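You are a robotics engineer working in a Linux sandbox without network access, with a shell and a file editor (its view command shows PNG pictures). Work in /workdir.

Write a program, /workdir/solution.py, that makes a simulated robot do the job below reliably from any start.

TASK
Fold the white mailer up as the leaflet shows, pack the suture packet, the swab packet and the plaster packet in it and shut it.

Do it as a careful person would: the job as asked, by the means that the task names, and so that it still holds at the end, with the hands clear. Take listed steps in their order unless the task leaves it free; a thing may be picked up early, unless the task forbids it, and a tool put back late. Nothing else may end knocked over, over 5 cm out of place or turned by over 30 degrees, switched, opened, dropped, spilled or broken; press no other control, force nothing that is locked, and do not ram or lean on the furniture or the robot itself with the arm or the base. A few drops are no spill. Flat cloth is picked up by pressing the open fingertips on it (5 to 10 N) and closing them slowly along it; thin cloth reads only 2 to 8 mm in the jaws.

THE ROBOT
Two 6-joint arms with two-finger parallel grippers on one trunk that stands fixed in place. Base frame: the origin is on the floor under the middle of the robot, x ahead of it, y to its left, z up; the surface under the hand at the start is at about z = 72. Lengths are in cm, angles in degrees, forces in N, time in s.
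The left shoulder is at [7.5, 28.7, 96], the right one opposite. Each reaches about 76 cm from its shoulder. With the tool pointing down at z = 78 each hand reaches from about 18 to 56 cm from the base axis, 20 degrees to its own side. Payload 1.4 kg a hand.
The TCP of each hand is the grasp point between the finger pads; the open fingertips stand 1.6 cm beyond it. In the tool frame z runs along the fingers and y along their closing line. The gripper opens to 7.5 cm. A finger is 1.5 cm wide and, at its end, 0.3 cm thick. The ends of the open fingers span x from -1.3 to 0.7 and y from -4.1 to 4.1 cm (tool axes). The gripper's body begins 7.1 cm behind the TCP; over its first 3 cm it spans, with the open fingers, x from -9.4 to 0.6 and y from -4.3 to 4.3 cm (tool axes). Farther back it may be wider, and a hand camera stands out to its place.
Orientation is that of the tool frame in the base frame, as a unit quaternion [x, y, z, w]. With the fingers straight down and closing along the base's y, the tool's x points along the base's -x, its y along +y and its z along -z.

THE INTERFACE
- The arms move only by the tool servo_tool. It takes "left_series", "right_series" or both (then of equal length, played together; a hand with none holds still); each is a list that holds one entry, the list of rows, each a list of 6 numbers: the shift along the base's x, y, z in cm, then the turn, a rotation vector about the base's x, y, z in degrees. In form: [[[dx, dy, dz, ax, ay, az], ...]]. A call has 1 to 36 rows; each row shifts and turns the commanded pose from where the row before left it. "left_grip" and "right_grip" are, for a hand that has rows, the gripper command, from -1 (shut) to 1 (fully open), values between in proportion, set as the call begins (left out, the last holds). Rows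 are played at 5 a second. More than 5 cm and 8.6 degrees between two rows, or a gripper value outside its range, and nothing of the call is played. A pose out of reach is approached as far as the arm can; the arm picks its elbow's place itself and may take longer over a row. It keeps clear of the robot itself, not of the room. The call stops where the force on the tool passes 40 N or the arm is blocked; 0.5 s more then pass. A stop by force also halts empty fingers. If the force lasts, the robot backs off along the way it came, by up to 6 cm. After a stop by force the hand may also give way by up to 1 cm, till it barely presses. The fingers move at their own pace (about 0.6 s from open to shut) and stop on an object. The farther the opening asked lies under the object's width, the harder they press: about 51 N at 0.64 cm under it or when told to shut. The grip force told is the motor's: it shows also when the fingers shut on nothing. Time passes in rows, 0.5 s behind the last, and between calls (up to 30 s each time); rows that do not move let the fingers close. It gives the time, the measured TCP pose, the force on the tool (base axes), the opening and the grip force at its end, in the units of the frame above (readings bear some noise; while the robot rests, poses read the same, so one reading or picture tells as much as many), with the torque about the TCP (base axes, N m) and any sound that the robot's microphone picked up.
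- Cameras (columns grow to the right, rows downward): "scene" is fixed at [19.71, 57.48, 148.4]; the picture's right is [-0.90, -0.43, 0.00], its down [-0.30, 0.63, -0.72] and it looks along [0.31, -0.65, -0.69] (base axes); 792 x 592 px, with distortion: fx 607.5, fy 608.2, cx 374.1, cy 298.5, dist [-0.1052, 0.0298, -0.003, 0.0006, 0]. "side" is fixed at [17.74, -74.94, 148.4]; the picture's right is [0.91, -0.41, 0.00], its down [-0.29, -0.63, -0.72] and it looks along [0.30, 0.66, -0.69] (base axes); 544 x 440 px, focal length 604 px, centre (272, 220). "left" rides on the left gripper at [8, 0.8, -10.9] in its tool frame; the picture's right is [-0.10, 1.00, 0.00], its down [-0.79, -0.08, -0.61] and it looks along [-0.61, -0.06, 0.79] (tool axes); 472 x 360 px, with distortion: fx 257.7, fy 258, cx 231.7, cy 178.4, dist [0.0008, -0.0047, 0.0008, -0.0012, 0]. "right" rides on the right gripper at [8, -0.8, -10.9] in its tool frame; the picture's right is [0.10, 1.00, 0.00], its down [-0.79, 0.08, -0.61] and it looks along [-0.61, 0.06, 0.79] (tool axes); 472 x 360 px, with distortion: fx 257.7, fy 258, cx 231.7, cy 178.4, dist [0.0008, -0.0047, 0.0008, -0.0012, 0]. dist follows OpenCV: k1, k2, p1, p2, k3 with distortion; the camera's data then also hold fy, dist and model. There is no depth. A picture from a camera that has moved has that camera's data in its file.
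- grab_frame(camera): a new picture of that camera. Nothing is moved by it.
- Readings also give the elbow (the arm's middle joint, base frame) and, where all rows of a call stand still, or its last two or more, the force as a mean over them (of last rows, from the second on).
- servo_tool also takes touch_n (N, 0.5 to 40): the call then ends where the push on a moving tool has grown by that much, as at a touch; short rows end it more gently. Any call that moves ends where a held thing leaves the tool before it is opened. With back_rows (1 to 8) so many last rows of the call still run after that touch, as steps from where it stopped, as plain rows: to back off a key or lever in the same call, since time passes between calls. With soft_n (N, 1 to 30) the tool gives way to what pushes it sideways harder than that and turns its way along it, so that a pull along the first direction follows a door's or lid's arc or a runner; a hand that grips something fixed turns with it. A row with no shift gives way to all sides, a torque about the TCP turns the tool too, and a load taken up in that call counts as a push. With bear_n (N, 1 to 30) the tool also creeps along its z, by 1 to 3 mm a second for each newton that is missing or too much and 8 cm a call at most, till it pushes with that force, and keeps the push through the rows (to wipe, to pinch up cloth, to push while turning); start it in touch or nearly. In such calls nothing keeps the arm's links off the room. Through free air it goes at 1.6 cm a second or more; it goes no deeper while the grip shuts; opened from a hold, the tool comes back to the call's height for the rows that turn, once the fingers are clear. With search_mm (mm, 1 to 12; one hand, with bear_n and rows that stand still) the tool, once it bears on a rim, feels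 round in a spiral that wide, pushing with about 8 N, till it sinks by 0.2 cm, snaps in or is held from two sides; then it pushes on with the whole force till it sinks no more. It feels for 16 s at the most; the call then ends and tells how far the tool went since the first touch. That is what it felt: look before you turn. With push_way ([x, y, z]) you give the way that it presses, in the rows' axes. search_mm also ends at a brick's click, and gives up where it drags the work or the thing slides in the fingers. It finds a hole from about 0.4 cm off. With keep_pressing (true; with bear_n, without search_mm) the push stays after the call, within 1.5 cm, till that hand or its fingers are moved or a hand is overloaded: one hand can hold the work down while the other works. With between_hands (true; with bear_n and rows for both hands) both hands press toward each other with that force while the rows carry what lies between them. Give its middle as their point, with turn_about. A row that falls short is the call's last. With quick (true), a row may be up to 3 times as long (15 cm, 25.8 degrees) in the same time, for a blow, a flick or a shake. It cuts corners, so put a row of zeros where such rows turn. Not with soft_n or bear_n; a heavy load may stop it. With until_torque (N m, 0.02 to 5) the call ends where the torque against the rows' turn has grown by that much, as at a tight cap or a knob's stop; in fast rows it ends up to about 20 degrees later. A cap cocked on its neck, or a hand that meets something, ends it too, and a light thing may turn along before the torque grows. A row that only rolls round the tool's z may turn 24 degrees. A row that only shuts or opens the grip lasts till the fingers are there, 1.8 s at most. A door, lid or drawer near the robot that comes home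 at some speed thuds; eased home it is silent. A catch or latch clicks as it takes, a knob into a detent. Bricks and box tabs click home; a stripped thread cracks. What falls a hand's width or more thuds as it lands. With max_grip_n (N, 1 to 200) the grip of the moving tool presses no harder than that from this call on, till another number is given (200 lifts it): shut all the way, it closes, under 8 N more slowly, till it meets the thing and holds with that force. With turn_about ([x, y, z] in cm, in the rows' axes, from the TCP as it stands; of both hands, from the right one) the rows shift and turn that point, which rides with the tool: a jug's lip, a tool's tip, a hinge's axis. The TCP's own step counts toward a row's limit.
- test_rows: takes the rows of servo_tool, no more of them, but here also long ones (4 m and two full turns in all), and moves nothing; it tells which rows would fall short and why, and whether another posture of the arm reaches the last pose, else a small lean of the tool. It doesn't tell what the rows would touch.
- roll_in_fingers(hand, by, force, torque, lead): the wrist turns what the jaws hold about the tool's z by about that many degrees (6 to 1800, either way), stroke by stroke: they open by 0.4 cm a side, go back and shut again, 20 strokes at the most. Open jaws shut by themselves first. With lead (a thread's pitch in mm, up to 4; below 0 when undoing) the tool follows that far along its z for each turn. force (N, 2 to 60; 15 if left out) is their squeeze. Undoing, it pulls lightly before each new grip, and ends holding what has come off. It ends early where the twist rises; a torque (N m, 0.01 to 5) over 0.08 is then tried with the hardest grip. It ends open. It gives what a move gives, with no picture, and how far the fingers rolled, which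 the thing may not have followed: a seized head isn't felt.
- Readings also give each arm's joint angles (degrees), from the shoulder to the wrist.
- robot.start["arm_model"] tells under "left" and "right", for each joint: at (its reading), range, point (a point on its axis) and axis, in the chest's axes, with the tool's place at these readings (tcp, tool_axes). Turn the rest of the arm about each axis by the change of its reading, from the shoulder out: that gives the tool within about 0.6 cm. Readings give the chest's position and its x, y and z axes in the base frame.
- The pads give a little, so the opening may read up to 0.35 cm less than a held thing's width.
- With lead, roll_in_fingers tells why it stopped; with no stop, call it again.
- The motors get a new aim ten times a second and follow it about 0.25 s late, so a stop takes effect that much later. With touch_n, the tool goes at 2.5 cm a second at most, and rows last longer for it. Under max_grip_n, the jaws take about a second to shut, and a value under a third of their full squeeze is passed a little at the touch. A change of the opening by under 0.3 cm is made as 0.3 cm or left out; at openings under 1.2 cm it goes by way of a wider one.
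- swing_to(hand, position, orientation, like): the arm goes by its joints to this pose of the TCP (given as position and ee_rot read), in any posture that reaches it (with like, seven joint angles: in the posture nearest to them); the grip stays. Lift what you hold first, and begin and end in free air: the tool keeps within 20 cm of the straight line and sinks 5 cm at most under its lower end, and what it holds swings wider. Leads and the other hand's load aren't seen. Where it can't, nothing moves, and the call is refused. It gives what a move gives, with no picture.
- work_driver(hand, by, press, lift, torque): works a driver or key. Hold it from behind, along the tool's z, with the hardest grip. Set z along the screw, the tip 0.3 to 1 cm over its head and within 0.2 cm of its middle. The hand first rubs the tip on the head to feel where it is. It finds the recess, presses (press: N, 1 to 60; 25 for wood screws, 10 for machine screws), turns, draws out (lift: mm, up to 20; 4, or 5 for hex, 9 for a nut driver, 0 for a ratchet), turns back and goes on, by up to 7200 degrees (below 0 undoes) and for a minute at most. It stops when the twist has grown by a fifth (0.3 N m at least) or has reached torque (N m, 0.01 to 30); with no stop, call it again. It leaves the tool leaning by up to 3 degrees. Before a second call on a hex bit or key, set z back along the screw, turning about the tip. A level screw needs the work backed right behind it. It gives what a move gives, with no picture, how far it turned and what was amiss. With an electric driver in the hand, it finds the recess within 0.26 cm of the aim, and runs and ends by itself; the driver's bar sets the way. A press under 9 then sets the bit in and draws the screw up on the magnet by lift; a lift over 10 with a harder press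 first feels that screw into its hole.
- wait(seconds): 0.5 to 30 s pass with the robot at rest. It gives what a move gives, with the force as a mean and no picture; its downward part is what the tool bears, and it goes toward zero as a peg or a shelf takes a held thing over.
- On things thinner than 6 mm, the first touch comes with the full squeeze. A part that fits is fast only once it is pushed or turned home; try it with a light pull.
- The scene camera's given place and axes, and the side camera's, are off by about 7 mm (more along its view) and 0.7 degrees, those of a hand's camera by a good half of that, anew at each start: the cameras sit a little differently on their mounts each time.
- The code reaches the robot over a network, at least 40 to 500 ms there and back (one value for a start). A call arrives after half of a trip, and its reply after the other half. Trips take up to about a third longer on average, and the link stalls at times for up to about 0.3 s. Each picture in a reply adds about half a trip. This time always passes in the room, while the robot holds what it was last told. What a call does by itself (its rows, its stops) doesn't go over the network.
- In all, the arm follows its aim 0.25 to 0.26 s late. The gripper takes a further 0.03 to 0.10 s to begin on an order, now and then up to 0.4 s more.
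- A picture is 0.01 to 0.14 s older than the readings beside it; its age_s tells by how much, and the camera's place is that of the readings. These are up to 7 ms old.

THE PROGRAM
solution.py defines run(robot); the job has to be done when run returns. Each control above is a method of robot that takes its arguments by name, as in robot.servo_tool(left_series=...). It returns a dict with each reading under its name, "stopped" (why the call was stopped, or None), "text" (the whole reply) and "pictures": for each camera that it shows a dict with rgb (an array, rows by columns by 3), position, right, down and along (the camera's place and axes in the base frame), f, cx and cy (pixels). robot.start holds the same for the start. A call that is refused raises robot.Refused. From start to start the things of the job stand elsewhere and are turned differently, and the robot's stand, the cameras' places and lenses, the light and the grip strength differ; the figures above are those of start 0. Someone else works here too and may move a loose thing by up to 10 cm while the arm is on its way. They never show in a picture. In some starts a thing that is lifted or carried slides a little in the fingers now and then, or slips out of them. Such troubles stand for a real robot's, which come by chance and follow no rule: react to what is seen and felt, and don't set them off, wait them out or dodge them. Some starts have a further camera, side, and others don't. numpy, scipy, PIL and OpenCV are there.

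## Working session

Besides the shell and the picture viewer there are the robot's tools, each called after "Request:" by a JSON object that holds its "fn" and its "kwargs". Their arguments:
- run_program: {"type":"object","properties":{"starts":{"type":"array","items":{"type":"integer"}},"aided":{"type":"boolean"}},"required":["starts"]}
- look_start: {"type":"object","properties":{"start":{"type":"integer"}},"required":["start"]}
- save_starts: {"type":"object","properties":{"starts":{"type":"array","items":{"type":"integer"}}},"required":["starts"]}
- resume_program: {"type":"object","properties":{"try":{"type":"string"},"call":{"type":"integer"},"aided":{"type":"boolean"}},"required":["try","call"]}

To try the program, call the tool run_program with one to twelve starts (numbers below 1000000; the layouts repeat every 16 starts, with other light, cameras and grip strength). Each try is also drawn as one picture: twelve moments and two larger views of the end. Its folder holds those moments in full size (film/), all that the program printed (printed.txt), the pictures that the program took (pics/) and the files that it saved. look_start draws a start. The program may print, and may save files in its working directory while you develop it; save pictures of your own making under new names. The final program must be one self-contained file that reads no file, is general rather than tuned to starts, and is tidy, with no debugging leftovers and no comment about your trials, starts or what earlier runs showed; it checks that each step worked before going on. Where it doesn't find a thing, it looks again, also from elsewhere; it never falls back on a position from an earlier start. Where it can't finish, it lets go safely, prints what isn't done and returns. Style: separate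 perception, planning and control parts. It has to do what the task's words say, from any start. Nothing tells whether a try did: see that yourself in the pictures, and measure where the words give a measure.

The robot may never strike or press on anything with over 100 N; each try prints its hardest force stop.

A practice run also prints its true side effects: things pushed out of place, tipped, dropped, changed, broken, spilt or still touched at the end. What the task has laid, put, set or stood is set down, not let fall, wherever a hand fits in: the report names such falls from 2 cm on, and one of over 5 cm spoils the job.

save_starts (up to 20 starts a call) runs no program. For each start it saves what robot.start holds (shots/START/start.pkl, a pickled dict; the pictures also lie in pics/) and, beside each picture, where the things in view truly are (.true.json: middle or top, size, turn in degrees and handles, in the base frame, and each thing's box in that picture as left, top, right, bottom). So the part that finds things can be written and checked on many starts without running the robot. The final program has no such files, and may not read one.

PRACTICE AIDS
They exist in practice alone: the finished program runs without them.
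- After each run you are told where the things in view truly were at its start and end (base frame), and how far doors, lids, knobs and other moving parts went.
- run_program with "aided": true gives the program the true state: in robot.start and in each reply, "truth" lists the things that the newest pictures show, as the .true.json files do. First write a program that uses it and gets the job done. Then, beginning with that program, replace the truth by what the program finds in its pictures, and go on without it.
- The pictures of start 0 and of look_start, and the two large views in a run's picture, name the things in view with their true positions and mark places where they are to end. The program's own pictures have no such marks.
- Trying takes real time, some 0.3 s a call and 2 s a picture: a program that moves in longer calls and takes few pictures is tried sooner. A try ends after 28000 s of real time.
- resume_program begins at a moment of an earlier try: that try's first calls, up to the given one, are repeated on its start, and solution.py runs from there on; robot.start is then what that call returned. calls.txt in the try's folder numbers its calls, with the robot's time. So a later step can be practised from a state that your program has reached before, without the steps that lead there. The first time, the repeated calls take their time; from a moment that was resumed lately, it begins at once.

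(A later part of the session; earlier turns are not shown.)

```bash
cd /workdir; cat src/60_moves.py
```

```text
# ======================================================================================
# Control: the moves of the hands on the mailer and the packets
# ======================================================================================

SIDE_WALL_U = -1.5      # where the fingers work on a side wall, clear of the standing lid
LID_V = -1.5            # ... and on the lid
ROLLING = 3.2           # the opening of fingers that roll a side wall over


class Moves:
    def __init__(self, robot):
        self.crew = Crew(robot)
        self.mailer, self.pins = None, {}

    def place(self, side):
        return Place(self.mailer, side)

    def pinch_fold(self, pinch, now):
        """Rolls up a flap that is folded by `now`, without pulling on the rest of the blank."""
        crew, side, root = self.crew, pinch.side, pinch.root(now)
        hand, dip = crew.hands[side], 4 if now < 5 else -1

        def pressing(share, opening, force=24, pace=STEADY, dip=0):
            return hand.eased(pinch.waypoint(self.mailer, root, share, opening, force, pace, dip))

        first = pressing(0, OPEN, 0, SLOW, dip)
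        crew.swing(raised(first, 8), openings={side: OPEN})
        crew.approach(raised(first, 1.5))
        crew.follow(first, replace(first, push=24 * DOWN))
        root[:2] = self.place(side).local(hand.point(first.at))[:2]
        crew.follow(pressing(0, OPEN - 0.6, pace=0.1, dip=dip), openings={side: 0},
                    max_grip_n=pinch.bite if now < 5 else 9, rest=3)
        if now < 20:
            crew.follow(pressing(0.5, hand.opening - 0.3), pressing(1, hand.opening - 0.8, 16))
        else:
            for share in (0.17, 0.33, 0.5, 0.67, 0.83, 1, 1, 1, 1, 1):
                narrower = max(hand.opening - 0.9, 0)
                crew.follow(pressing(share, max(hand.opening - 0.5, 0), 24 - 8 * share), openings={side: narrower}, max_grip_n=12)
        for share, force in ((0.9, 5), (0.7, 2), (0.4, 0)):
            wider = min(hand.opening + 2, OPEN)
            crew.follow(pressing(share, wider, force, 2), openings={side: wider}, max_grip_n=200)
            root += 0.3 * pinch.inward
        crew.follow(raised(pressing(0.2, OPEN, 0), 1.5), raised(pressing(0.1, OPEN, 0, 2), 9), openings={side: OPEN})
        self.stand_by(side)

    def stand_by(self, *sides):
        mailer = facing_robot(self.mailer, 8)
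        self.crew.swing(*(standby(Place(mailer, side)) for side in sides), openings=dict.fromkeys(sides, OPEN))

    def pin(self, side, point, turn, force=20, opening=0):
        """Holds the mailer down with the fingertips."""
        crew, at = self.crew, self.place(side)
        goal = at(point, turn, SLOW, at=lowest(turn))
        crew.swing(raised(goal, 12), openings={side: opening})
        crew.approach(replace(raised(goal, 1.5), pace=STEADY))
        crew.follow(goal, replace(goal, push=force * DOWN))
        self.pins[side] = point, turn, goal.at, force

    def unpin(self, side):
        _, turn, corner, _ = self.pins.pop(side)
        at = self.place(side)
        goal = at(at.local(self.crew.hands[side].point(corner)), turn, SLOW, at=corner)
        self.crew.follow(goal, raised(goal, 1.5), replace(raised(goal, 12), pace=FAST))
        self.stand_by(side)

    @contextmanager
    def holding(self, side, let_go):
        """While one hand holds, the other works. After trouble, that one backs off before the first lets go."""
        try:
            yield
        except Trouble:
            self.back_off(-side)
            raise
        finally:
            let_go(side)

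    def pinned(self, side, *how):
        self.pin(side, *how)
        return self.holding(side, self.unpin)

    def push_along(self, there, back, meanwhile=lambda: None):
        side = there[0].side
        self.crew.swing(there[0], openings={side: 0})
        self.crew.follow(*there, rest=4)
        meanwhile()
        self.crew.follow(*back)
        self.stand_by(side)

    def drag(self, side, shift):
        """Presses the fingertips on the middle of the flat blank and draws it along the table."""
        turn = posture(145)
        self.pin(side, MIDDLE, rotation([0, 0, -side * self.mailer.yaw]) @ turn, 10, OPEN)
        first = Waypoint(side, self.crew.hands[side].point(lowest(turn)), self.crew.hands[side].pose()[1],
                         9 * DOWN + 3 * unit(shift), lowest(turn), 0.8)
        last = replace(first, point=first.point + shift)
        self.mailer = self.mailer.moved_to(*self.mailer.pose + 0.8 * shift)
        self.crew.follow(first, last, replace(last, push=3 * DOWN))
        self.unpin(side)

    def look_from(self, *poses):
        """The views of the hands' cameras from these poses."""
        views = []
        for goal in poses:
            self.crew.swing(goal, openings={goal.side: OPEN})
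            views.append(self.crew.look(goal.side))
        return views

    def come_over_ears(self, side):
        at = self.place(side)
        self.crew.swing(at((-4, 19, 16), posture(180, 10, -30)), at((-2, 14, 11), EDGES_DOWN), openings={side: OPEN})

    def draw_front_wall(self, side, force=14):
        """Presses the edge of one finger on the front ear and draws the front wall upright by it.

        Gives a move that lays both fingers on the ears, or None if the finger has slipped off.
        """
        crew, at, hand, folds = self.crew, self.place(side), self.crew.hands[side], self.mailer.folds
        first, *way = (on_front_ear(at, *now) for now in np.linspace((folds[FRONT], folds[part(side, "front ear")]), (88, 84), 4))
        crew.approach(replace(raised(first, 1.2), pace=STEADY), openings={side: EAR_SPAN}, max_grip_n=200)
        crew.follow(first, replace(first, push=force * DOWN))
        higher = np.clip(hand.point(first.at)[2] - first.point[2], -0.5, 0.5)
        crew.follow(*(replace(raised(goal, higher), push=force * DOWN) for goal in way))
        off = hand.point(first.at) - raised(way[-1], higher).point

        def hold_ears(wall, opening):
            goal = raised(on_both_ears(at, wall, opening), higher)
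            crew.follow(replace(goal, push=19 * DOWN), openings={side: opening}, max_grip_n=15)

        return hold_ears if off[2] > -0.7 and abs(off @ at.axes[:, 0]) < 1.4 else None

    def lift_off_ears(self, side):
        at, hand = self.place(side), self.crew.hands[side]
        goal = at(at.local(hand.point(EDGE)), EDGES_DOWN, SLOW, at=EDGE)
        self.crew.follow(goal, replace(raised(goal, max(TABLE_Z + 9 - goal.point[2], 0)), pace=0.7))

    def let_go_of_ears(self, side):
        at = self.place(side)
        self.lift_off_ears(side)
        self.crew.follow(at((-2, 14, 11), EDGES_DOWN, 2))
        self.crew.swing(at((-4, 19, 16), posture(180, 10, -30)))
        self.stand_by(side)

    def lift_side_wall(self, side):
        """Takes the inner wall by its faces and lifts it, which raises the outer wall."""
        crew, at = self.crew, self.place(side)
        outer, top, inner = (part(side, name) for name in ("outer wall", "wall top", "inner wall"))
        now, bent = self.mailer.folds[outer], self.mailer.bend(side)

        def at_wall(rise, bend, lever, gap=0.0, opening=0.0, pace=STEADY):
            turn = posture(180, 28, max(rise + bend, 35) - 90)
            point = at.behind(inner, (SIDE_WALL_U, 16.3 + lever), gap, {outer: rise, top: 0, inner: bend})
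            return at(np.maximum(point, [-np.inf, -np.inf, 0.7]), turn, pace, at=fingertip(turn, -1, opening))

        bend = max(bent, 35 - now)
        first = at_wall(now, bent, 8.5, 1.5, 3.2)
        crew.swing(raised(first, 6), openings={side: 3.2})
        crew.approach(raised(first, 1.5))
        crew.follow(first, at_wall(now, bent, 5.2, 1.2, 3.2), at_wall(now, bend, 4.5, 0, 3.2), at_wall(now, bend, 2.5, 0, 3.2))
        crew.follow(at_wall(now + 12, bend, 2.5, opening=0.3), openings={side: 0}, max_grip_n=12, rest=3)
        if crew.hands[side].opening < 0.1:
            raise Trouble("the inner wall is not between the fingers")
        most = np.clip(105 - bent, 50, 72)
        crew.follow(*(at_wall(rise, min(np.interp(rise, (15, most), (bend, max(bent, 20))), 112 - rise), 2.5, opening=0.3)
                      for rise in steps(min(now + 20, most), most, 10)))
        crew.follow(at_wall(40, max(bent, 15), 3.5, 0.5, 4), openings={side: 4}, max_grip_n=200)
        crew.follow(at_wall(40, max(bent, 15), 9, 1.5, 4, 2))
        self.stand_by(side)

    def astride(self, side, v, z, force=0, pace=0.7):
        """Waypoint of fingers on both sides of a side wall."""
        return self.place(side)((SIDE_WALL_U, v, z), posture(180, 28), pace, force * DOWN)

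    def on_outer_wall(self, side, v, z, lean, inward=0, down=0, pace=0.5):
        """Waypoint of the lower one of two leaning fingers; the upper one reaches over the wall's top."""
        turn = posture(180, 28, -lean)
        return self.place(side)((SIDE_WALL_U, v, z), turn, pace, (0, -inward, -down), fingertip(turn, -1, ROLLING))

    def roll_side_wall(self, side):
        """Pushes the outer wall upright and begins to roll the inner wall over the ears."""
        crew, at, leaning = self.crew, self.place(side), posture(180, 28, -58)
        outer, inner = part(side, "outer wall"), part(side, "inner wall")

        def behind(name, v, rise, finger, opening):
            return at(at.behind(name, (SIDE_WALL_U, v), 0.1, {outer: rise}), leaning, at=fingertip(leaning, finger, opening))

        if self.mailer.bend(side) > 80:
            now = self.mailer.folds[outer]
            up = [behind(outer, 14.5, rise, -1, ROLLING) for rise in steps(now, max(now, 80), 15)]
            outside = replace(up[0], point=up[0].point + at.axes @ [0, 2.5, 0.5], pace=2)
            crew.swing(backed(outside, 5), openings={side: ROLLING})
            crew.approach(outside)
        else:
            up = [behind(inner, 18.5, rise, 1, ROLLING) for rise in (60, 75, 80)]
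            outside = at((SIDE_WALL_U, 24.5, 3.3), leaning, 2)
            crew.swing(raised(outside, 8), openings={side: 0})
            crew.approach(outside)
            crew.follow(at((SIDE_WALL_U, 18.5, 1.4), leaning), *(behind(inner, 18.5, rise, 1, 0) for rise in (28, 45)))
        crew.follow(*up, self.on_outer_wall(side, 9.4, 5.2, 58, 2), openings={side: ROLLING}, rest=2, max_grip_n=200)

    def press_ridge(self, side):
        """The upper finger presses right on the wall's narrow top, so that its crease gives and not only the inner wall's."""
        crew, on_ridge = self.crew, self.on_outer_wall(side, 9.6, 3.6, 58, 0, 12)
        crew.follow(self.on_outer_wall(side, 9.6, 4.5, 58, 0, 6), on_ridge)
        _, v, z = self.place(side).local(crew.hands[side].point(on_ridge.at))
        crew.follow(self.on_outer_wall(side, v, z - 0.4, 58, 1.5, 29), rest=2)
        crew.follow(self.on_outer_wall(side, 9.5, 3.4, 55, 0, 6, 2), self.on_outer_wall(side, 9.6, 3, 25, 0, 2, STEADY))

    def stroke_side_wall(self, side, opening, home):
        """Squeezes the two layers of a side wall together and slides down them, which draws the tabs into their slots.

        So light a squeeze comes out differently each time, and is taken anew till the fingers can slide with it.
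        """
        crew, hand = self.crew, self.crew.hands[side]
        crew.follow(self.astride(side, 8.7, 1.6), openings={side: 2})
        for _ in range(5):
            crew.follow(self.astride(side, 9, 1.6), openings={side: 1.5})
            crew.grip(side, opening)
            if crew.clicks >= home:
                return
            if 7 < hand.squeeze < 18:
                break
            opening -= 0.04 * (hand.squeeze <= 7)
        with suppress(FellShort):
            crew.follow(hand.eased(self.astride(side, 9, 1.3, 2 * hand.squeeze), 11.3), rest=3)
        crew.follow(self.astride(side, 9, hand.point()[2] - TABLE_Z, 5))

    def seat_side_wall(self, side):
        """Works on a rolled side wall till its tabs click home. Tells whether both did."""
        crew, home = self.crew, self.crew.clicks + 2
        for attempt in range(3):
            if attempt:
                crew.follow(self.astride(side, 8.4, 2.2), openings={side: ROLLING})
                crew.follow(self.on_outer_wall(side, 9.6, 3.4, 25, 1, pace=STEADY), self.on_outer_wall(side, 9.4, 5, 58, 2, pace=STEADY))
            self.press_ridge(side)
            crew.follow(self.astride(side, 8.2, 1.6))
            for opening in (0.79, 0.76):
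                if crew.clicks < home:
                    self.stroke_side_wall(side, opening, home)
            if crew.clicks >= home:
                break
        for opening, v in ((3.5, 8.7), (5.5, 8.5), (OPEN, 8.5)):
            crew.follow(self.astride(side, v, 2.8), openings={side: opening})
        crew.follow(self.astride(side, 8.5, 7), self.astride(side, 9, 11), self.astride(side, 14, 14, pace=FAST))
        return crew.clicks >= home

    def slide(self, way, arrived):
        """Takes the standing front wall between the fingers and slides the mailer along by it."""
        crew, first, last = self.crew, way[0], way[-1]
        crew.swing(raised(first, 8), openings={first.side: 5})
        crew.approach(replace(backed(first, 4), pace=2), first)
        if not 0.1 < crew.grip(first.side, 0, 25) < 1:
            raise Trouble("the front wall is not between the fingers")
        self.mailer = arrived
        crew.follow(*(raised(goal, 0.2) for goal in way), last)
        crew.grip(first.side, 5, rest=2)
        crew.follow(backed(last, 4), replace(raised(last, 8), pace=FAST))

    def check_hold(self, side, packet):
        if abs(self.crew.hands[side].opening - packet.width) > 0.8:
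            raise Trouble(f"the {packet.name} is not in the fingers")

    def take_packet(self, packet, grasp):
        crew = self.crew
        crew.approach(replace(backed(grasp, 3), pace=2))
        crew.follow(grasp)
        crew.grip(grasp.side, 0, 10)
        self.check_hold(grasp.side, packet)
        crew.follow(raised(grasp, 4))
        self.check_hold(grasp.side, packet)

    def set_down(self, packet, goal):
        crew = self.crew
        crew.approach(replace(raised(goal, 4), pace=2))
        self.check_hold(goal.side, packet)
        crew.follow(goal)
        crew.grip(goal.side, OPEN, 10, rest=2)
        crew.follow(raised(goal, 3), replace(backed(goal, 9), pace=2))

    def rake(self, side, packet):
        """Draws a packet that is too far off toward the hand's shoulder."""
        x, y, _ = [packet.x, packet.y, 0] - self.crew.hands[side].arm.points[0]
        at, turn = Place(Mailer(packet.x, packet.y, np.degrees(np.arctan2(y, x))), side), posture(180, 44)
        far = max(at.local(corner)[0] for corner in packet.corners())
        behind, near = at((far + 2, 0, 0.8), turn), at((far - 9, 0, 0.8), turn)
        self.crew.swing(backed(raised(behind, 4), 8), raised(behind, 4), openings={side: 3})
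        self.crew.follow(behind, near, raised(near, 8))
        x, y, _ = at((-9, 0, 0), turn).point
        return replace(packet, x=x, y=y)

    def put_in(self, side, packet, pitch):
        """Lays the packet that a hand holds into the box, at its level."""
        crew, at, turn = self.crew, self.place(side), posture(90, max(pitch, -5), 17)
        above = at((-1, 0.5, 11), turn, 2, at=PADS)
        crew.swing(at((-3, 27, 11), turn, at=PADS))
        self.check_hold(side, packet)
        crew.approach(above)
        self.check_hold(side, packet)
        crew.follow(at((1.5 - 0.2 * packet.level, 0.5, 1.9 + packet.level), turn, at=PADS))
        crew.grip(side, packet.width + 0.8, 10, rest=2)
        crew.follow(replace(above, pace=STEADY))

    def look_inside(self, side):
        crew, at, turn = self.crew, self.place(side), posture(90, 13, 15)
        crew.follow(at((-1.5, 0.5, 12), turn, 2, at=PADS), openings={side: 5.5}, max_grip_n=200)
        view = crew.look(side)
        crew.follow(at((-3, 16, 14), turn, FAST, at=PADS))
        return view

    def on_tuck_flap(self, side, fold, lid=None, gap=0.0, v=2, push=(0, 0, 0), pace=STEADY):
        """Waypoint of fingers that hold the tuck flap from above, if it and the lid were folded so."""
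        at, folds = self.place(side), self.mailer.folds
        lid = folds[LID] if lid is None else lid
        point = at.behind(TUCK, (23.3 + gap, v), -CARD / 2, {TUCK: fold, LID: lid})
        return at(point, posture(90, 15, folds[BACK] + lid + fold - 90), pace, push)

    def hold_lid(self, side):
        """Comes to the tuck flap from the side, edge on, and grips it."""
        crew, now = self.crew, self.mailer.folds[TUCK]
        crew.swing(self.place(side)((0, 19, 22), posture(90, 15)), self.on_tuck_flap(side, now, gap=2, v=15), openings={side: 5})
        crew.approach(self.on_tuck_flap(side, now, gap=2, v=11.5))
        crew.follow(self.on_tuck_flap(side, now, gap=2, v=4, pace=1.5), self.on_tuck_flap(side, now))
        if crew.grip(side, 0, 40) < 0.1:
            raise Trouble("the tuck flap is not between the fingers")
        crew.follow(self.on_tuck_flap(side, now, push=8 * DOWN))

    def let_go_of_lid(self, side, fold, lid=None):
        crew = self.crew
        crew.follow(self.on_tuck_flap(side, fold, lid))
        crew.grip(side, 4.5, rest=2)
        crew.follow(self.on_tuck_flap(side, fold, lid, 2.5, 3), self.on_tuck_flap(side, fold, lid, 2.5, 16, pace=2))
        crew.swing(self.place(side)((-2, 19, 21), posture(90, 15)))
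        self.stand_by(side)

    def bend_tuck_flap(self, side):
        """With the tuck flap in the fingers: folds it, then eases the lid's stiff crease by leaning the lid forward."""
        now, lid = self.mailer.folds["tuck flap"], self.mailer.folds["lid"]
        self.crew.follow(*(self.on_tuck_flap(side, fold, np.interp(fold, (40, 120), (lid, -28)), push=np.interp(fold, (30, 60), (8, 2)) * DOWN)
                           for fold in [*steps(now, 120, 10), 90, 65]))
        self.crew.follow(*(self.on_tuck_flap(side, 58 - 0.6 * fold, max(fold, lid), push=(-onward, 0, -4))
                           for fold, onward in ((0, 0), (10, 3), (20, 3), (30, 2), (38, 1))))
        self.let_go_of_lid(side, 56, max(16, lid))

    def pin_side_wall(self, side, force=16):
        """Holds the box down with one fingertip on top of a side wall; the other one finds the wall's outer face."""
        crew, at, turn = self.crew, self.place(side), posture(180, 28, -50)
        goal = at((1, 8.7, HEIGHT + CARD), turn, SLOW, at=fingertip(turn, 1, 1.2))
        crew.swing(replace(goal, point=goal.point + at.axes @ [0, 6, 5]), openings={side: 1.2})
        crew.approach(replace(goal, point=goal.point + at.axes @ [0, 1.2, 0.5], pace=STEADY))
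        crew.follow(goal, replace(goal, push=(at.axes @ [0, -1, -force])))

    def let_go_of_side_wall(self, side):
        at, hand = self.place(side), self.crew.hands[side]
        goal = Waypoint(side, hand.point(), hand.pose()[1], np.zeros(3), TIP, SLOW)
        self.crew.follow(goal, *(replace(goal, point=goal.point + at.axes @ shift, pace=pace)
                                 for shift, pace in (([0, 0.5, 0.9], SLOW), ([0, 2.5, 2.5], STEADY), ([0, 7, 5], FAST))),
                         openings={side: 2})
        self.stand_by(side)

    def on_lid(self, side, lid, lean, opening, gap=0.0, force=3):
        """Waypoint of the rear finger on the lid, if that leant by `lid` from the upright."""
        at, turn = self.place(side), posture(90, 15, lean)
        point = at.behind("lid", (17.5, LID_V), gap, {"lid": lid + 90 - self.mailer.folds["back wall"]})
        return at(point, turn, 0.6, force * DOWN, fingertip(turn, -1, opening))

    def lower_lid(self, side, radius=9.55):
        """One finger keeps the tuck flap bent just enough to pass the front wall while the other brings the lid down."""
        crew, at, hand = self.crew, self.place(side), self.crew.hands[side]
        back = self.mailer.folds["back wall"] - 90
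        now, bent = back + self.mailer.folds["lid"], self.mailer.folds["tuck flap"]
        hinge = at.behind("lid", (11.72, LID_V), -CARD / 2, {})

        def polar(which):
            u, _, z = at.local(hand.point(fingertip(hand.pose()[1], which, hand.opening) * [1, side, 1])) - hinge
            return np.hypot(u, z), np.degrees(np.arctan2(-u, z))

        turn, widest = posture(90, 15), 5.8
        over = [at(at.behind("tuck flap", (26.4, LID_V), 0, {"tuck flap": fold, "lid": now - back + 0.15 * (fold - bent)}),
                   turn, 0.6, rotation([0, -30, 0]) @ [0, 0, -2], fingertip(turn, 1, widest)) for fold in steps(bent, 108, 12)]
        first = replace(over[0], push=np.zeros(3))
        crew.swing(replace(first, point=first.point + at.axes @ [0, 12, 2.5]), openings={side: widest})
        crew.approach(replace(raised(first, 2), pace=2))
        crew.follow(first, *over[1:])
        inward, onward = 2.3, 1.5
        for angles in ((52, 60, 68, 75, 81, 85, 85), (75, 70, 70, 81, 85, 85)):
            for angle in angles:
                turn, about_hinge = posture(90, 15, np.clip(angle - 66, 0, 14)), rotation([0, -angle, 0])
                opening = max(hand.opening - 0.4, 4.4)
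                crew.follow(at(hinge + about_hinge @ [0, 0, radius], turn, 0.7, about_hinge @ [-onward, 0, -inward],
                               fingertip(turn, 1, opening)), openings={side: opening})
                distance, reached = polar(1)
                inward = np.clip(inward + 1.2 * (distance - radius) - 0.15, -1, 4.5)
                onward = np.clip(onward + 0.3 * (angle - reached), 0, 7)
            if polar(-1)[1] > 61:
                break
            radius, inward, onward = radius - 0.5, inward + 0.5, 1.5
        else:
            raise Trouble("the lid does not come down")
        crew.follow(self.on_lid(side, 71, 14, 5.4, force=6), openings={side: 5.4})
        crew.follow(self.on_lid(side, 74, 3, 6, force=6), self.on_lid(side, 78, 0, 7, force=6), openings={side: 7})

    def come_onto_lid(self, side):
        goal = self.on_lid(side, self.mailer.folds[BACK] + self.mailer.folds[LID] - 90, 0, 7, force=0)
        self.crew.swing(raised(goal, 8), openings={side: 7})
        self.crew.follow(goal)

    def press_lid_home(self, side):
        shut = self.on_lid(side, 90, 0, 7)
        self.crew.follow(shut, replace(shut, push=12 * DOWN), rest=3)
        self.crew.follow(shut, self.on_lid(side, 90, 0, 7, 2, 0), replace(self.on_lid(side, 90, 0, 7, 10, 0), pace=2))
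        self.stand_by(side)

    def back_off(self, *sides):
        """Lets go of whatever these hands hold or press, and takes them up and out of the way."""
        for side in sides:
            hand = self.crew.hands[side]
            hand.forget_plan()
            here = Waypoint(side, hand.point(), hand.pose()[1], np.zeros(3), TIP, STEADY)
            clear = backed(here, 4)
            clear = replace(raised(clear, max(TABLE_Z + 14 - clear.point[2], 0)), pace=2)
            opening = min(hand.opening + 2.5, OPEN)
            for goal in (here, backed(here, 4), clear) if here.point[2] < TABLE_Z + 16 else ():
                with suppress(Trouble):
                    self.crew.follow(goal, openings={side: opening}, max_grip_n=200)
        for side in sorted(sides, key=lambda side: -side * self.crew.hands[side].point()[1]):
            with suppress(Trouble):
                self.stand_by(side)
```

```bash
cd /workdir; cat src/70_job.py
```

```text
# ======================================================================================
# The job
# ======================================================================================

SIDE_PIN = (0, 18, CARD), posture(90, 38), 22, OPEN     # on a side wall that still lies flat
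FLOOR_PIN = (-1, 3.6, CARD), posture(90, 30, 8), 15


class Job(Moves):
    def __init__(self, robot):
        super().__init__(robot)
        self.station = None     # the pose (x, y, yaw) in which the mailer is worked on
        self.bare = None        # the cells of the table's map on which a packet may be put
        self.packets = {packet.name: packet for packet in PACKETS}      # those outside the box
        self.put_aside = set()  # names of packets
        self.doubts = dict.fromkeys(SIDES, 3)       # goes that a side wall gets while its tabs aren't heard to click
        self.stirred = {}       # creases that were worked on since the last survey, and their likely folds

    def fold(self, name):
        return self.mailer.folds[name]

    def do(self):
        self.achieve("finding the blank", lambda: self.station is not None, self.get_bearings)
        for side in SIDES:
            self.work("creasing an inner wall", lambda: self.mailer.bend(side) > 15, self.crease_inner_wall, side, tries=5)
        self.work("raising the front wall", lambda: self.fold(FRONT) > 72, self.raise_front_wall)
        self.work("raising the back wall", lambda: self.fold(BACK) > 70, self.raise_back_wall, tries=5)
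        self.station[0] = max(self.station[0], LEAST_X)
        for side in SIDES:
            self.work("folding the ears in", lambda: not self.open_ears(side), self.fold_ears, side)
        for side in (RIGHT, LEFT):
            self.work("locking a side wall", lambda: self.is_seated(side), self.lock_side_wall, side, tries=6)
        for name in list(self.packets):
            self.work(f"packing the {name}", lambda: name not in self.packets, self.pack, name, tries=6)
        self.work("shutting the lid", self.is_shut, self.shut)

    def achieve(self, what, done, step, *arguments, tries=4):
        """Repeats a step till its result is seen."""
        for _ in range(tries):
            if done():
                return
            try:
                step(*arguments)
            except Trouble as trouble:
                print(f"{what}: {trouble}")
                self.recover()
        if not done():
            raise GiveUp(what)

    def work(self, what, done, step, *arguments, tries=4):
        """The same for a step that needs the mailer at the work place."""
        def in_place():
            self.achieve("laying the mailer straight", self.is_in_place, self.put_in_place, tries=12)
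            step(*arguments)

        self.achieve(what, done, in_place, tries=tries)

    def recover(self):
        if self.station is not None:
            self.back_off(*SIDES)
            try:
                self.survey(*SIDES)
            except Trouble as trouble:
                raise GiveUp("finding the mailer again") from trouble

    # ---- Looking

    def get_bearings(self):
        """Finds the blank, calibrates the arms and cameras on it, and chooses the work place."""
        crew = self.crew
        crew.swing(*map(parked, SIDES), openings=dict.fromkeys(SIDES, OPEN))
        blank = self.search_blank()
        views = [self.look_from(*calibration_looks(blank, side), parked(side)) for side in SIDES]
        self.mailer = calibrate_arms([crew.hands[side].arm for side in SIDES], views, blank)
        if self.mailer is None:
            raise Trouble("the hands' cameras disagree about the blank")
        for name in crew.fixed_cameras:
            view = crew.look(name)
            aim_roughly(view, self.mailer, 3.2)
            if fit_edges([view], self.mailer, (8, 5, 3, 3), camera=(1, 1)).support.sum() > 100:
                crew.fixed_poses[name] = view.position, view.axes
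        views = self.look_over_table()
        self.bare = bare_table(views, self.mailer) | cells_under([packet.corners() for packet in self.known_packets()], 3)
        edge = max(table_edge(view, self.mailer) for view in views)
        self.bare &= MAP_X > edge + 1
        self.station = np.array([np.clip(edge + HALF_DEPTH + 1, 36, 43), 0, 0])
        self.stand_by(*SIDES)
        self.survey(*SIDES)

    def search_blank(self):
        fits = [find_blank(self.crew.look(name)) for name in self.crew.fixed_cameras]
        if max(fit.support.sum() for fit in fits) < 120:
            fits += [find_blank(view) for side in SIDES for view in self.look_from(*table_looks(side))]
        best = max(fits, key=lambda fit: fit.support.sum())
        if best.support.sum() < 60:
            raise Trouble("the blank is not in sight")
        return best.mailer

    def look_over_table(self):
        """Notes where the packets are that can be seen from afar; gives the hands' views."""
        views = [view for side in SIDES for view in self.look_from(*table_looks(side))]
        fixed = [self.crew.look(name) for name in self.crew.fixed_poses]
        for name, packet in self.packets.items():
            found, _ = min((find_packet(view, packet) for view in views + fixed), key=lambda match: match[1])
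            self.packets[name] = found or replace(packet, x=np.nan)
        return views

    def survey(self, *sides):
        """Measures the mailer's place and folds with the cameras of these hands, which stand by."""
        views = [self.crew.look(side) for side in sides]
        fit = track_mailer(views, self.mailer, self.stirred)
        if fit.share < 0.62 and len(sides) > 1:
            views += self.look_from(*(second_look(facing_robot(self.mailer), side) for side in sides))
            self.stand_by(*sides)
            fit = track_mailer(views, self.mailer, self.stirred)
        if fit.share < 0.5:
            raise Trouble("the mailer is not seen clearly")
        self.mailer, self.stirred = fit.mailer, {}

    # ---- The packets

    def known_packets(self):
        return [packet for packet in self.packets.values() if not np.isnan(packet.x)]

    def reach_for(self, name):
        """Brings a hand over a packet, till its camera shows the packet where it was expected. Gives the grasp."""
        for _ in range(6):
            if np.isnan(self.packets[name].x):
                self.look_over_table()
            packet = self.packets[name]
            if np.isnan(packet.x):
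                raise Trouble(f"the {name} is not in sight")
            side = LEFT if packet.y > 0 else RIGHT
            arm = self.crew.hands[side].arm
            grasp = packet_grasp(arm, side, packet)
            if grasp is None:
                self.packets[name] = self.rake(side, packet)
                continue
            found, misfit = find_packet(*self.look_from(backed(grasp[0], 9)), packet)
            self.packets[name] = found or replace(packet, x=np.nan)
            if found and np.hypot(found.x - packet.x, found.y - packet.y) < (1.5 if misfit < 0.3 else 0.7):
                if abs(wrapped(found.yaw - packet.yaw, 180)) < 12:
                    return moved_along(grasp[0], packet, found), grasp[1]
        raise Trouble(f"the {name} can't be reached")

    @contextmanager
    def carrying(self, name):
        """Holds a packet; if the way fails with the packet still in the fingers, it is put back."""
        grasp, pitch = self.reach_for(name)
        packet = self.packets[name]
        try:
            self.take_packet(packet, grasp)
            yield grasp, pitch
        except Trouble:
            if abs(self.crew.hands[grasp.side].opening - packet.width) < 0.8:
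                self.crew.swing(raised(grasp, 9))
                self.set_down(packet, grasp)
            raise

    def move_aside(self, name, needed):
        with self.carrying(name) as (grasp, pitch):
            side, packet = grasp.side, self.packets[name]
            others = [other for other in self.known_packets() if other.name != name]
            spot = packet_spot(self.crew.hands[side].arm, side, packet, pitch, needed, others, self.bare)
            self.set_down(packet, laid_down(side, spot, pitch))
            self.packets[name] = spot
            self.put_aside.add(name)
        self.crew.swing(parked(side))

    def pack(self, name):
        side, level = LEFT, CARD + PACKET_HEIGHT * (len(PACKETS) - len(self.packets))
        try:
            with self.carrying(name) as (grasp, pitch):
                side = grasp.side
                self.crew.follow(replace(raised(grasp, 9), pace=2))
                self.put_in(side, replace(self.packets[name], level=level), pitch)
        except Trouble as trouble:
            print(f"packing the {name}: {trouble}")
            self.recover()
        if shows_inside(self.look_inside(side), self.mailer, replace(self.packets[name], level=level)):
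            del self.packets[name]
        self.stand_by(*SIDES)
        self.survey(*SIDES)

    # ---- The work place

    def is_in_place(self):
        """The side walls are locked in a narrower range of places than the rest of the work needs."""
        x, y, yaw = self.mailer.pose - self.station
        slack = 1.7 if all(map(self.is_seated, SIDES)) else 1
        return self.fold(FRONT) > 55 and -1 < x < 1.6 * slack and abs(y) < 2.5 * slack and abs(wrapped(yaw)) < 5.5 * slack

    def put_in_place(self):
        """One step toward the work place: the way is cleared, the front wall raised, and the mailer slid by that."""
        needed = needed_room(self.mailer, self.station)
        in_the_way = [name for name in self.packets if self.is_in_the_way(name, needed)]
        for name in in_the_way:
            self.achieve(f"moving the {name} aside", lambda: not self.is_in_the_way(name, needed), self.move_aside, name, needed)
        if not in_the_way:
            arms = {side: hand.arm for side, hand in self.crew.hands.items()}
            if self.fold(FRONT) > 55:
                way, arrived = slide_by_front_wall(arms, self.mailer, self.station)
                self.make_room_for(way[0].side)
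                self.slide(way, arrived)
            elif pinch := front_wall_pinch(arms, self.mailer):
                self.make_room_for(pinch.side)
                self.stirred[FRONT] = 23 if self.fold(FRONT) < 15 else 80
                self.pinch_fold(pinch, self.fold(FRONT))
            else:
                side = LEFT if self.mailer.y > 0 else RIGHT
                self.make_room_for(side)
                self.drag(side, shift_into_reach(self.mailer, self.station))
        self.stand_by(*SIDES)
        self.survey(*SIDES)

    def make_room_for(self, side):
        self.crew.swing(parked(-side))

    def is_in_the_way(self, name, needed):
        packet = self.packets[name]
        return np.isnan(packet.x) or lies_in(packet, core(needed) if name in self.put_aside else needed)

    # ---- Folding

    def crease_inner_wall(self, side):
        """While the wall lies flat: bends it up a little, so that a finger gets under it later."""
        self.stirred[part(side, "inner wall")] = 22
        self.pinch_fold(Pinch(side, (0, 16.3), 180, 1, 6.2, pitch=(5, 10), most_inset=0.6, bite=12), self.mailer.bend(side))
        self.survey(side)

    def push(self, side, way, name, likely):
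        self.stirred[name] = likely
        self.push_along(*way(self.place(side)))
        self.survey(side)

    def raise_front_wall(self):
        with self.pinned(RIGHT, *SIDE_PIN):
            self.push(LEFT, front_wall_way, FRONT, 80)

    def raise_back_wall(self):
        with self.pinned(RIGHT, *SIDE_PIN):
            if self.fold(BACK) < 8:
                self.stirred[BACK] = 15
                self.pinch_fold(Pinch(LEFT, (HALF_DEPTH, 10.8), 90, 1, 6.0, tilt=42), self.fold(BACK))
                self.survey(LEFT)
            if self.fold(BACK) >= 8:
                self.push(LEFT, back_wall_way, BACK, 78)
        self.survey(*SIDES)

    def open_ears(self, side):
        return [name for name in ("front ear", "back ear") if self.fold(part(side, name)) < 66]

    def fold_ears(self, side):
        with self.pinned(-side, *(FLOOR_PIN if self.mailer.is_locked(-side) else SIDE_PIN)):
            for name in self.open_ears(side):
                self.push(side, front_ear_way if name == "front ear" else back_ear_way, part(side, name), 78)
        self.survey(*SIDES)

    def draw_walls_square(self, side):
        """Has a hand hold the front and back walls upright by its side's ears. Lifts it again if that fails."""
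        ears, outer = [part(side, "front ear"), part(side, "back ear")], part(-side, "outer wall")
        if hold_ears := self.draw_front_wall(side):
            wall, opening = 88, EAR_SPAN
            self.push_along(*back_wall_upright_way(self.place(-side), min(self.fold(BACK) - 5, 55)),
                            meanwhile=partial(hold_ears, wall, opening))
            for _ in range(4):
                self.stirred.update({FRONT: 87, BACK: 87, outer: self.fold(outer), **dict.fromkeys(ears, 82)})
                self.survey(-side)
                short = 89 - np.array([self.fold(FRONT), self.fold(BACK)])
                if short.max() < 2.2 and short.min() > -3.5:
                    return True
                if short.max() > 12 or opening < 4.5:
                    break
                short = np.clip(short, -4, 7)
                wall, opening = wall + short[0], opening - 0.107 * short.sum()
                hold_ears(wall, opening)
        self.lift_off_ears(side)
        self.stirred.update({FRONT: 74, BACK: 68, **dict.fromkeys(ears, 76)})
        self.survey(-side)
        return False

    @contextmanager
    def walls_square(self, side):
        self.come_over_ears(side)
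        with self.holding(side, self.let_go_of_ears):
            if not any(self.draw_walls_square(side) for _ in range(3)):
                raise Trouble("the walls don't come square")
            yield

    def raise_side_wall(self, side):
        with self.pinned(-side, *FLOOR_PIN):
            self.stirred.update({part(side, "outer wall"): 32, part(side, "inner wall"): self.fold(part(side, "inner wall"))})
            self.lift_side_wall(side)
        self.survey(*SIDES)

    def is_seated(self, side):
        return self.mailer.is_locked(side) and self.doubts[side] <= 0

    def lock_side_wall(self, side):
        outer, top, inner = (part(side, name) for name in ("outer wall", "wall top", "inner wall"))
        for other in SIDES:
            if self.fold(part(other, "outer wall")) < 20:
                self.work("folding the ears in", lambda: not self.open_ears(other), self.fold_ears, other)
        self.work("raising a side wall", lambda: self.fold(outer) > 18, self.raise_side_wall, side)
        with self.pinned(-side, *FLOOR_PIN) if self.mailer.is_locked(-side) else self.walls_square(-side):
            locked = {outer: 90, top: 90, inner: 90}
            self.stirred.update(locked)
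            self.roll_side_wall(side)
            self.mailer = self.mailer.with_folds({outer: 51, top: 42, inner: 66})   # unless it locks
            self.doubts[side] -= 1
            if self.seat_side_wall(side):
                self.mailer, self.stirred, self.doubts[side] = self.mailer.with_folds(locked), {}, 0
            self.stand_by(side)
        self.stirred.update({FRONT: 84, BACK: 84})
        self.survey(*SIDES)

    # ---- Shutting

    def is_shut(self):
        return self.fold(BACK) + self.fold(LID) > 176 and self.fold(TUCK) > 75

    def fold_wing(self, side):
        self.hold_lid(-side)
        self.stirred.update({LID: self.fold(LID), part(side, "lid wing"): 94})
        with self.holding(-side, lambda holder: self.let_go_of_lid(holder, self.fold(TUCK))):
            self.push_along(*wing_way(self.place(side)))
        self.survey(*SIDES)

    def fold_tuck_flap(self):
        self.pin_side_wall(RIGHT)
        with self.holding(RIGHT, self.let_go_of_side_wall):
            self.hold_lid(LEFT)
            self.stirred.update({LID: 15, TUCK: 54})
            self.bend_tuck_flap(LEFT)
        self.survey(*SIDES)

    def shut(self):
        for side in SIDES:
            self.work("folding a wing in", lambda: self.fold(part(side, "lid wing")) > 86, self.fold_wing, side)
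        self.work("folding the tuck flap", lambda: self.fold(TUCK) > 40, self.fold_tuck_flap)
        self.stirred.update({LID: 91, TUCK: 90})
        if self.fold(LID) < 55:
            self.pin_side_wall(RIGHT)
            with self.holding(RIGHT, self.let_go_of_side_wall):
                self.lower_lid(LEFT)
        else:
            self.come_onto_lid(LEFT)
        self.press_lid_home(LEFT)
        self.survey(*SIDES)


def run(robot):
    job = Job(robot)
    try:
        job.do()
        print("The mailer is folded, packed and shut.")
    except GiveUp as step:
        print(f"Not done: {step}, and what comes after it.")
    with suppress(Trouble):
        job.crew.swing(*map(parked, SIDES), openings=dict.fromkeys(SIDES, OPEN))
```

```bash
cd /workdir; cat src/40_plan.py
```

```text
# ======================================================================================
# Planning: waypoints in the mailer's frame
# ======================================================================================

OPEN = 7.5
DOWN = np.array([0, 0, -1.0])
TIP = np.array([-0.3, 0, 1.6])      # the end of the shut fingers in the tool frame
PADS = np.array([-0.5, 0, 0.8])     # where they hold a packet
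MIDDLE = np.array([5, 0, CARD])     # of the flat blank
LEAST_X = 42                        # of the box, once the wrists need room in front of the trunk
SLOW, STEADY, FAST = 0.4, 1.0, 3.0  # cm a row


@dataclass
class Waypoint:
    side: int
    point: np.ndarray
    turn: np.ndarray
    push: np.ndarray    # the force that the hand is to exert there
    at: np.ndarray      # the point of the hand that is meant, in the tool frame
    pace: float


def raised(goal, height):
    return replace(goal, point=goal.point + [0, 0, height])


def backed(goal, distance):
    """The waypoint moved back along the fingers."""
    return replace(goal, point=goal.point - distance * goal.turn[:, 2])


def posture(camera, pitch=0.0, roll=0.0):
    """Tool axes of a hand that points down, with its camera toward the azimuth `camera`.

    It leans toward its camera by `pitch`, and toward the azimuth camera + 90 by `roll`.
    """
    return about_z(camera) @ rotation([-roll, 0, 0]) @ rotation([0, pitch, 0]) @ np.diag([1.0, -1, -1])


def lowest(turn):
    """The point of the shut fingers' end that meets a level surface first."""
    return TIP + [np.clip(-3 * turn[2, 0], -0.5, 0.5), 0, 0]


def fingertip(turn, which, opening):
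    """The same for one open finger's pad: +1 is the one toward which a positive roll leans."""
    return lowest(turn) + [0, -which * opening / 2, 0]


class Place:
    """Makes waypoints for one hand in the mailer's frame, mirrored so that v runs to the hand's side."""

    def __init__(self, mailer, side):
        self.mailer, self.side, self.origin = mailer, side, mailer.origin
        self.mirror = np.diag([1.0, side, 1.0])
        self.axes = about_z(mailer.yaw) @ self.mirror

    def __call__(self, point, turn, pace=STEADY, push=(0, 0, 0), at=TIP):
        return Waypoint(self.side, self.origin + self.axes @ point, self.axes @ turn @ self.mirror,
                        self.axes @ push, self.mirror @ at, pace)

    def local(self, point):
        return self.axes.T @ (point - self.origin)

    def behind(self, name, spot, gap, folds):
        """The point `gap` off a panel's outer face, at a spot of the flat blank, if it were folded so."""
        turn, shift = self.mailer.with_folds(folds).panel_frames()[name]
        return self.local(turn @ self.mirror @ [*spot, -gap] + shift)

    def sweep(self, name, keys, pace=STEADY):
        """Waypoints behind a panel as it folds, through keys (fold, u, v, gap, posture)."""
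        way = []
        for (*first, first_turn), (*last, last_turn) in zip(keys, keys[1:]):
            for share in steps(0, 1, 8 / max(abs(last[0] - first[0]), 8))[bool(way):]:
                fold, u, v, gap = first + share * (np.array(last) - first)
                turn = rotation(share * rotvec_of(last_turn @ first_turn.T)) @ first_turn
                point = self.behind(name, (u, v), gap, {name: fold})
                way.append(self(np.maximum(point, [-np.inf, -np.inf, 1.2]), turn, pace))
        return way


def parked(side):
    return Place(Mailer(0, 0, 0), side)((30, 33, 24), posture(170), FAST)


def standby(at):
    """Clear of the mailer however it is folded, with the hand's camera on it."""
    if at.mailer.folds[part(at.side, "outer wall")] > 70:
        return at((0, 23, 21), posture(100, 33), FAST)
    return at((-3, 21, 18), posture(100, 20), FAST)


def second_look(mailer, side):
    return Place(mailer, side)((-7, 22, 25), posture(120, 22), FAST)


def table_looks(side):
    """Poses from which a hand's camera sees its half of the table."""
    at = Place(Mailer(0, 0, 0), side)
    return [at((40, 39, 22), posture(185)), at((29, 22, 24), posture(200, -8)), parked(side)]


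def facing_robot(mailer, most=0):
    """The mailer as if it were turned about its middle to within so many degrees of straight."""
    yaw = np.clip(wrapped(mailer.yaw), -most, most)
    return mailer.moved_to(*(mailer.origin + (about_z(mailer.yaw) - about_z(yaw)) @ MIDDLE)[:2], yaw)


def calibration_looks(blank, side):
    """Poses over the blank that differ in all joints."""
    x, y, _ = facing_robot(blank).pose
    at = Place(Mailer(np.clip(x, 37, 43), np.clip(y, -10, 10), 0), side)
    return [at((0, 14, 10), posture(180, 10)), at((0, 12, 10), posture(180, 10, 35)),
            at((-6, 8, 10), posture(90, 25, -30)), at((-4, 8, 10), posture(150, 25, -25)),
            at((10, 13, 11), posture(180, 10, -50)), at((6, 10, 10), posture(90, 30, 35)), at((0, 16, 10), posture(90, 35))]


def route(mailer, goal):
    """The mailer's poses as it is slid to a goal (x, y, yaw): its middle goes straight, and a big turn comes last."""
    turn = wrapped(goal[2] - mailer.yaw)
    first, last = (np.r_[pose[:2], 0] + about_z(pose[2]) @ MIDDLE for pose in (mailer.pose, goal))
    early = np.clip(turn, -25, 25)
    keys = [(first + share * (last - first), share * early) for share in steps(0, 1, 0.1)]
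    keys += [(last, turned) for turned in steps(early, turn, 8)[1:]]
    return [mailer.moved_to(*(middle - about_z(mailer.yaw + turned) @ MIDDLE)[:2], wrapped(mailer.yaw + turned))
            for middle, turned in keys]


def needed_room(mailer, goal):
    """The cells that the mailer passes on its way to the work place, and those that the work there takes."""
    x = max(goal[0], LEAST_X)
    work = [np.array([(x + u, side * v) for u, v in half for side in SIDES])
            for half in (((-19, 29), (3, 29), (8, 21)), ((0, 21), (16, 21), (26, 19)))]
    fingers = np.c_[rectangle(-15, -11, -9, 9), np.zeros(4)] @ about_z(mailer.yaw).T + mailer.origin
    return cells_under([*work, fingers, *(panel for passing in route(mailer, goal) for panel in passing.corners())], 1.5)


@dataclass
class Pinch:
    """How a hand straddles a flap, one finger on the card inside its crease and one behind its edge, and rolls it up."""
    side: int
    crease: tuple           # a point (u, v) of it
    camera: float
    inner: int              # which finger stands on the card
    length: float           # of the flap
    tilt: float = 48
    pitch: tuple = (0, 0)   # at first and at last
    most_inset: float = 2.0
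    bite: float = 19

    @property
    def inward(self):
        return self.inner * about_z(self.camera)[:, 1]

    def root(self, fold):
        """Where the inner finger stands."""
        inset = np.clip(OPEN - 0.45 - self.length * cosd(fold) - CARD * sind(fold), 0, self.most_inset)
        return np.array([*self.crease, CARD]) + inset * self.inward

    def waypoint(self, mailer, root, share, opening=OPEN, force=0, pace=STEADY, dip=0):
        turn = posture(self.camera, np.interp(share, (0, 1), self.pitch), self.inner * (share * self.tilt - dip))
        return Place(mailer, self.side)(root, turn, pace, force * DOWN, fingertip(turn, self.inner, opening))


def front_wall_pinch(arms, mailer):
    """The pinch on the front wall that is in easiest reach where the mailer lies, or None."""
    def strain(pinch):
        root, arm = pinch.root(mailer.folds[FRONT]), arms[pinch.side]
        first, last = pinch.waypoint(mailer, root, 0, dip=4), pinch.waypoint(mailer, root, 1, 2)
        if not arm.has_room_to_press(first):
            return np.inf
        return max(3, 1.5 * arm.shortfall(first), arm.shortfall(raised(first, 8)), arm.shortfall(last))

    best = min((Pinch(side, (-HALF_DEPTH, v), camera, inner, HEIGHT, pitch=(0, pitch))
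                for pitch, v, (camera, inner), side in product((20, 30, 5), (5.5, -5.5), ((90, -1), (270, 1)), SIDES)), key=strain)
    return best if strain(best) < 9 else None


def shift_into_reach(blank, station):
    """How far the flat blank has to go for its front wall to be pinched up; a hand then leans toward the lid."""
    x, y, _ = blank.origin - HALF_DEPTH * about_z(blank.yaw)[:, 0]
    return np.array([max(32.5, station[0] - 5) + 7 * (1 - cosd(blank.yaw)) - x, np.clip(y, -12, 12) - y, 0])


def slide_by_front_wall(arms, mailer, goal):
    """The longest stretch of the route that a hand can go with the standing front wall in its fingers.

    Gives the hand's waypoints and the mailer as it then lies.
    """
    poses, best = route(mailer, goal), []
    for inward, pitch, v, (camera, way), side in product((0, 20), (15, 0, 30), (4, -4), ((90, 1), (270, -1)), SIDES):
        point = Place(mailer, side).behind("front wall", (-9.6, v), -CARD / 2, {})
        turn = posture(camera, pitch, way * (90 - mailer.folds["front wall"] - inward))
        stretch = [Place(pose, side)(point, turn) for pose in poses]
        if arms[side].reaches(stretch[len(best)], stretch[0], backed(stretch[0], 4), slack=3):
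            stretch = list(takewhile(lambda pose: arms[side].reaches(pose, raised(pose, 8), backed(pose, 3), slack=4), stretch))
            best = max(best, stretch, key=len)
        if len(best) == len(poses):
            break
    if len(best) < 2:
        raise Trouble("no hand reaches the front wall")
    return best, poses[len(best) - 1]


def packet_grasp(arm, side, packet):
    """The waypoint at which a hand takes a packet across its width, and its pitch; None if it is out of reach."""
    yaws = wrapped(packet.yaw - 90 - 60 * side, 180) + 60 * side + np.array([0, 180 * side])
    for pitch, roll in ((13, 0), (25, 0), (0, 0), (13, 8), (13, -8), (25, 8), (25, -8), (-15, 0)):
        for yaw in yaws:
            goal = Place(Mailer(packet.x, packet.y, yaw), side)((0, 0.5, packet.level + 1.2), posture(90, pitch, roll), at=PADS)
            if arm.reaches(goal, raised(goal, 5), backed(goal, 9)):
                return goal, pitch
    return None


def moved_along(goal, packet, moved):
    """The waypoint that lies to the moved packet as the given one does to the packet."""
    turn = about_z(wrapped(moved.yaw - packet.yaw, 180))
    return replace(goal, point=[moved.x, moved.y, 0] + turn @ (goal.point - [packet.x, packet.y, 0]), turn=turn @ goal.turn)


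def laid_down(side, packet, pitch):
    """The waypoint of a hand that sets down a packet which lies lengthwise ahead."""
    return Place(Mailer(packet.x, packet.y, 90 * side), side)((0, 0.5, 1.3), posture(90, pitch), at=PADS)


def lies_in(packet, cells):
    return (cells_under([packet.corners()]) & cells).any()


def free_spots(arm, side, packet, pitch, needed, others, bare):
    """The packet laid lengthwise ahead on spots that are free and in a hand's reach, the near and roomy ones first."""
    def share(cells, margin):
        return cv2.blur(np.float32(cells), [2 * int((size / 2 + margin) / CELL) + 1 for size in (packet.width, packet.length)])

    taken = needed | cells_under([other.corners() for other in others], 1.2)
    cost = (np.hypot(MAP_X - packet.x, MAP_Y - packet.y) + 6 * np.maximum(np.abs(MAP_Y) - 35, 0) + 0.5 * MAP_X
            + 200 * (1 - share(bare, 3)) + 200 * share(taken, 1.5))
    reach = np.hypot(MAP_X - arm.points[0, 0], MAP_Y - arm.points[0, 1])
    cost[(share(taken | ~bare, 0.7) > 0) | (np.abs(reach - 42) > 16) | (np.abs(side * MAP_Y - 21) > 21)] = np.inf
    while np.isfinite(cost.min()):
        spot = replace(packet, x=MAP_X.flat[cost.argmin()], y=MAP_Y.flat[cost.argmin()], yaw=0.0)
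        if arm.reaches(laid_down(side, spot, pitch), raised(laid_down(side, spot, pitch), 4), slack=3):
            yield spot
        cost[np.hypot(MAP_X - spot.x, MAP_Y - spot.y) < 0.9] = np.inf


def core(cells):
    """What is left of the needed room where the table has no more to spare."""
    return cv2.distanceTransform(np.uint8(cells), cv2.DIST_L2, 3) * CELL > 3


def packet_spot(arm, side, packet, pitch, needed, others, bare):
    """The best free spot for a packet that leaves one for the others that are in the way on its side."""
    waiting = [other for other in others if side * other.y > 0 and lies_in(other, needed)]
    for room, later in ((needed, waiting), (needed, []), (core(needed), [])):
        for spot in free_spots(arm, side, packet, pitch, room, others, bare):
            if all(any(free_spots(arm, side, other, 13, room, [spot], bare)) for other in later):
                return spot
    raise Trouble(f"there is no free spot for the {packet.name}")


EDGES_DOWN = posture(270, -50)      # the fingers' slanting edges lie level
EDGE = np.array([-2.4, 0, -0.3])    # a point of these edges
EAR_SPAN = 6.1                      # the opening of fingers that lie on both ears of a side


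def on_front_ear(at, wall, ear):
    """Waypoint of the front finger on the front ear, at these folds, with the other finger a little higher.

    It lies near the wall, since it would slip down the ear's slanting end.
    """
    name = part(at.side, "front ear")
    point = at.behind(name, (-11.38, 11), -CARD / 2, {FRONT: wall, name: ear})
    return at(point, rotation([0, -8, 0]) @ EDGES_DOWN, SLOW, at=EDGE + [0, EAR_SPAN / 2, 0])


def on_both_ears(at, wall, opening):
    return at(at.local(on_front_ear(at, wall, 84).point) + [opening / 2, 0, 0], EDGES_DOWN, SLOW, at=EDGE)


def there_and_back(way):
    return way, [replace(goal, pace=max(goal.pace, 1.2)) for goal in way[-2::-1]]


# The ways of shut fingers that get behind a flap and push it so far over that it springs back to square.

def front_wall_way(at):
    upright, turn = posture(90, 25), posture(90, 25, 20)
    u = -HALF_DEPTH - HEIGHT * cosd(at.mailer.folds["front wall"]) - 1.7
    over = at.sweep("front wall", [(90, -10.3, 0, 0.3, turn), (120, -10.3, 0, 0.3, turn), (152, -10.6, 0, 0.1, upright)])
    return there_and_back([at((u, 14, 13), upright), at((u, 0, 10), upright, FAST), at((u, 0, 2.5), upright),
                           at((min(u + 3, -7.5), 0, 3), turn), *over, replace(over[-1], push=12 * DOWN)])


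def back_wall_upright_way(at, now):
    """This one only pushes the back wall upright, by the tuck flap that stands out from it."""
    low, high = posture(180, 25, -50), posture(180, 10, -45)
    up = at.sweep(BACK, [(now, 23.3, 16, 2.5, low), (now, 23.3, 6.3, 2.5, low), (now + 10, 23.3, 6.3, 1.2, low),
                         (max(now + 15, 91), 23.3, 6.3, 0.5, high)])
    return [at((10, 21, 16), low), *up], at.sweep(BACK, [(77, 23.3, 6.3, 1.2, high), (77, 23.3, 17, 1.2, high)], 1.5)


def back_wall_way(at):
    up, away = back_wall_upright_way(at, at.mailer.folds[BACK])
    over = at.sweep(BACK, [(95, 23.3, 6.3, 0.6, posture(180, 10, -45)), (122, 21, 6.3, 0.4, posture(140, 0, -30)),
                           (128, 15, 4, 0.4, posture(100, 15, -15)), (132, 10.8, 2, 0.3, posture(90, 20, -10)),
                           (152, 10.8, 2, 0.1, posture(90, 20))])
    return [*up, *over, replace(over[-1], push=12 * DOWN)], [*over[::-1], *away]


def front_ear_way(at):
    name, first = part(at.side, "front ear"), posture(90, 40, 20)
    now = at.mailer.folds[name]
    way = at.sweep(name, [(now, -7.4, 13.2, 2, first), (now + 10, -7.4, 13.2, 0.4, first),
                          (max(now + 15, 90), -7.4, 12.9, 0.5, posture(90, 45, 5)),
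                          (156, -7.4, 12.8, 0.2, posture(90, 35, -5))], 0.8)
    return there_and_back([raised(way[0], 9), *way])


def back_ear_way(at):
    name, first = part(at.side, "back ear"), posture(180, 10, -55)
    now = at.mailer.folds[name]
    start = at.sweep(name, [(now, 7.8, 17, 2, first), (now, 7.8, 12.3, 2, first), (now + 10, 7.8, 12.3, 0.6, first),
                            (max(now + 15, 60), 7.8, 12.3, 0.6, posture(180, 20, -52))], 0.8)
    over = at.sweep(name, [(65, 7.8, 12.3, 0.6, posture(180, 20, -52)), (90, 7.8, 12.3, 0.5, posture(180, 28, -50)),
                           (125, 7.8, 12.3, 0.6, posture(180, 42, -40)), (154, 7.8, 12.3, 0.5, posture(180, 44, -25))], 0.8)
    return [at((2, 21, 12), first), *start, *over], [*there_and_back(over)[1], at((1, 18, 8), first, 2)]


def wing_way(at):
    name, first = part(at.side, "lid wing"), posture(180, 10, -55)
    now = at.mailer.folds[name]
    way = at.sweep(name, [(now, 16.6, 17, 2, first), (now, 16.6, 12.2, 2, first), (now + 10, 16.6, 12.2, 0.6, first),
                          (max(now + 15, 90), 16.6, 11.9, 0.5, posture(180, 28, -55)),
                          (145, 16.6, 11.9, 0.5, posture(180, 42, -48)), (178, 16.6, 12.0, 0.2, posture(180, 45, -45))], 0.8)
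    there, back = there_and_back([at((2, 21, 14), first), *way])
    return [*there, replace(there[-1], push=at.axes @ [4, 0, 0])], back
```

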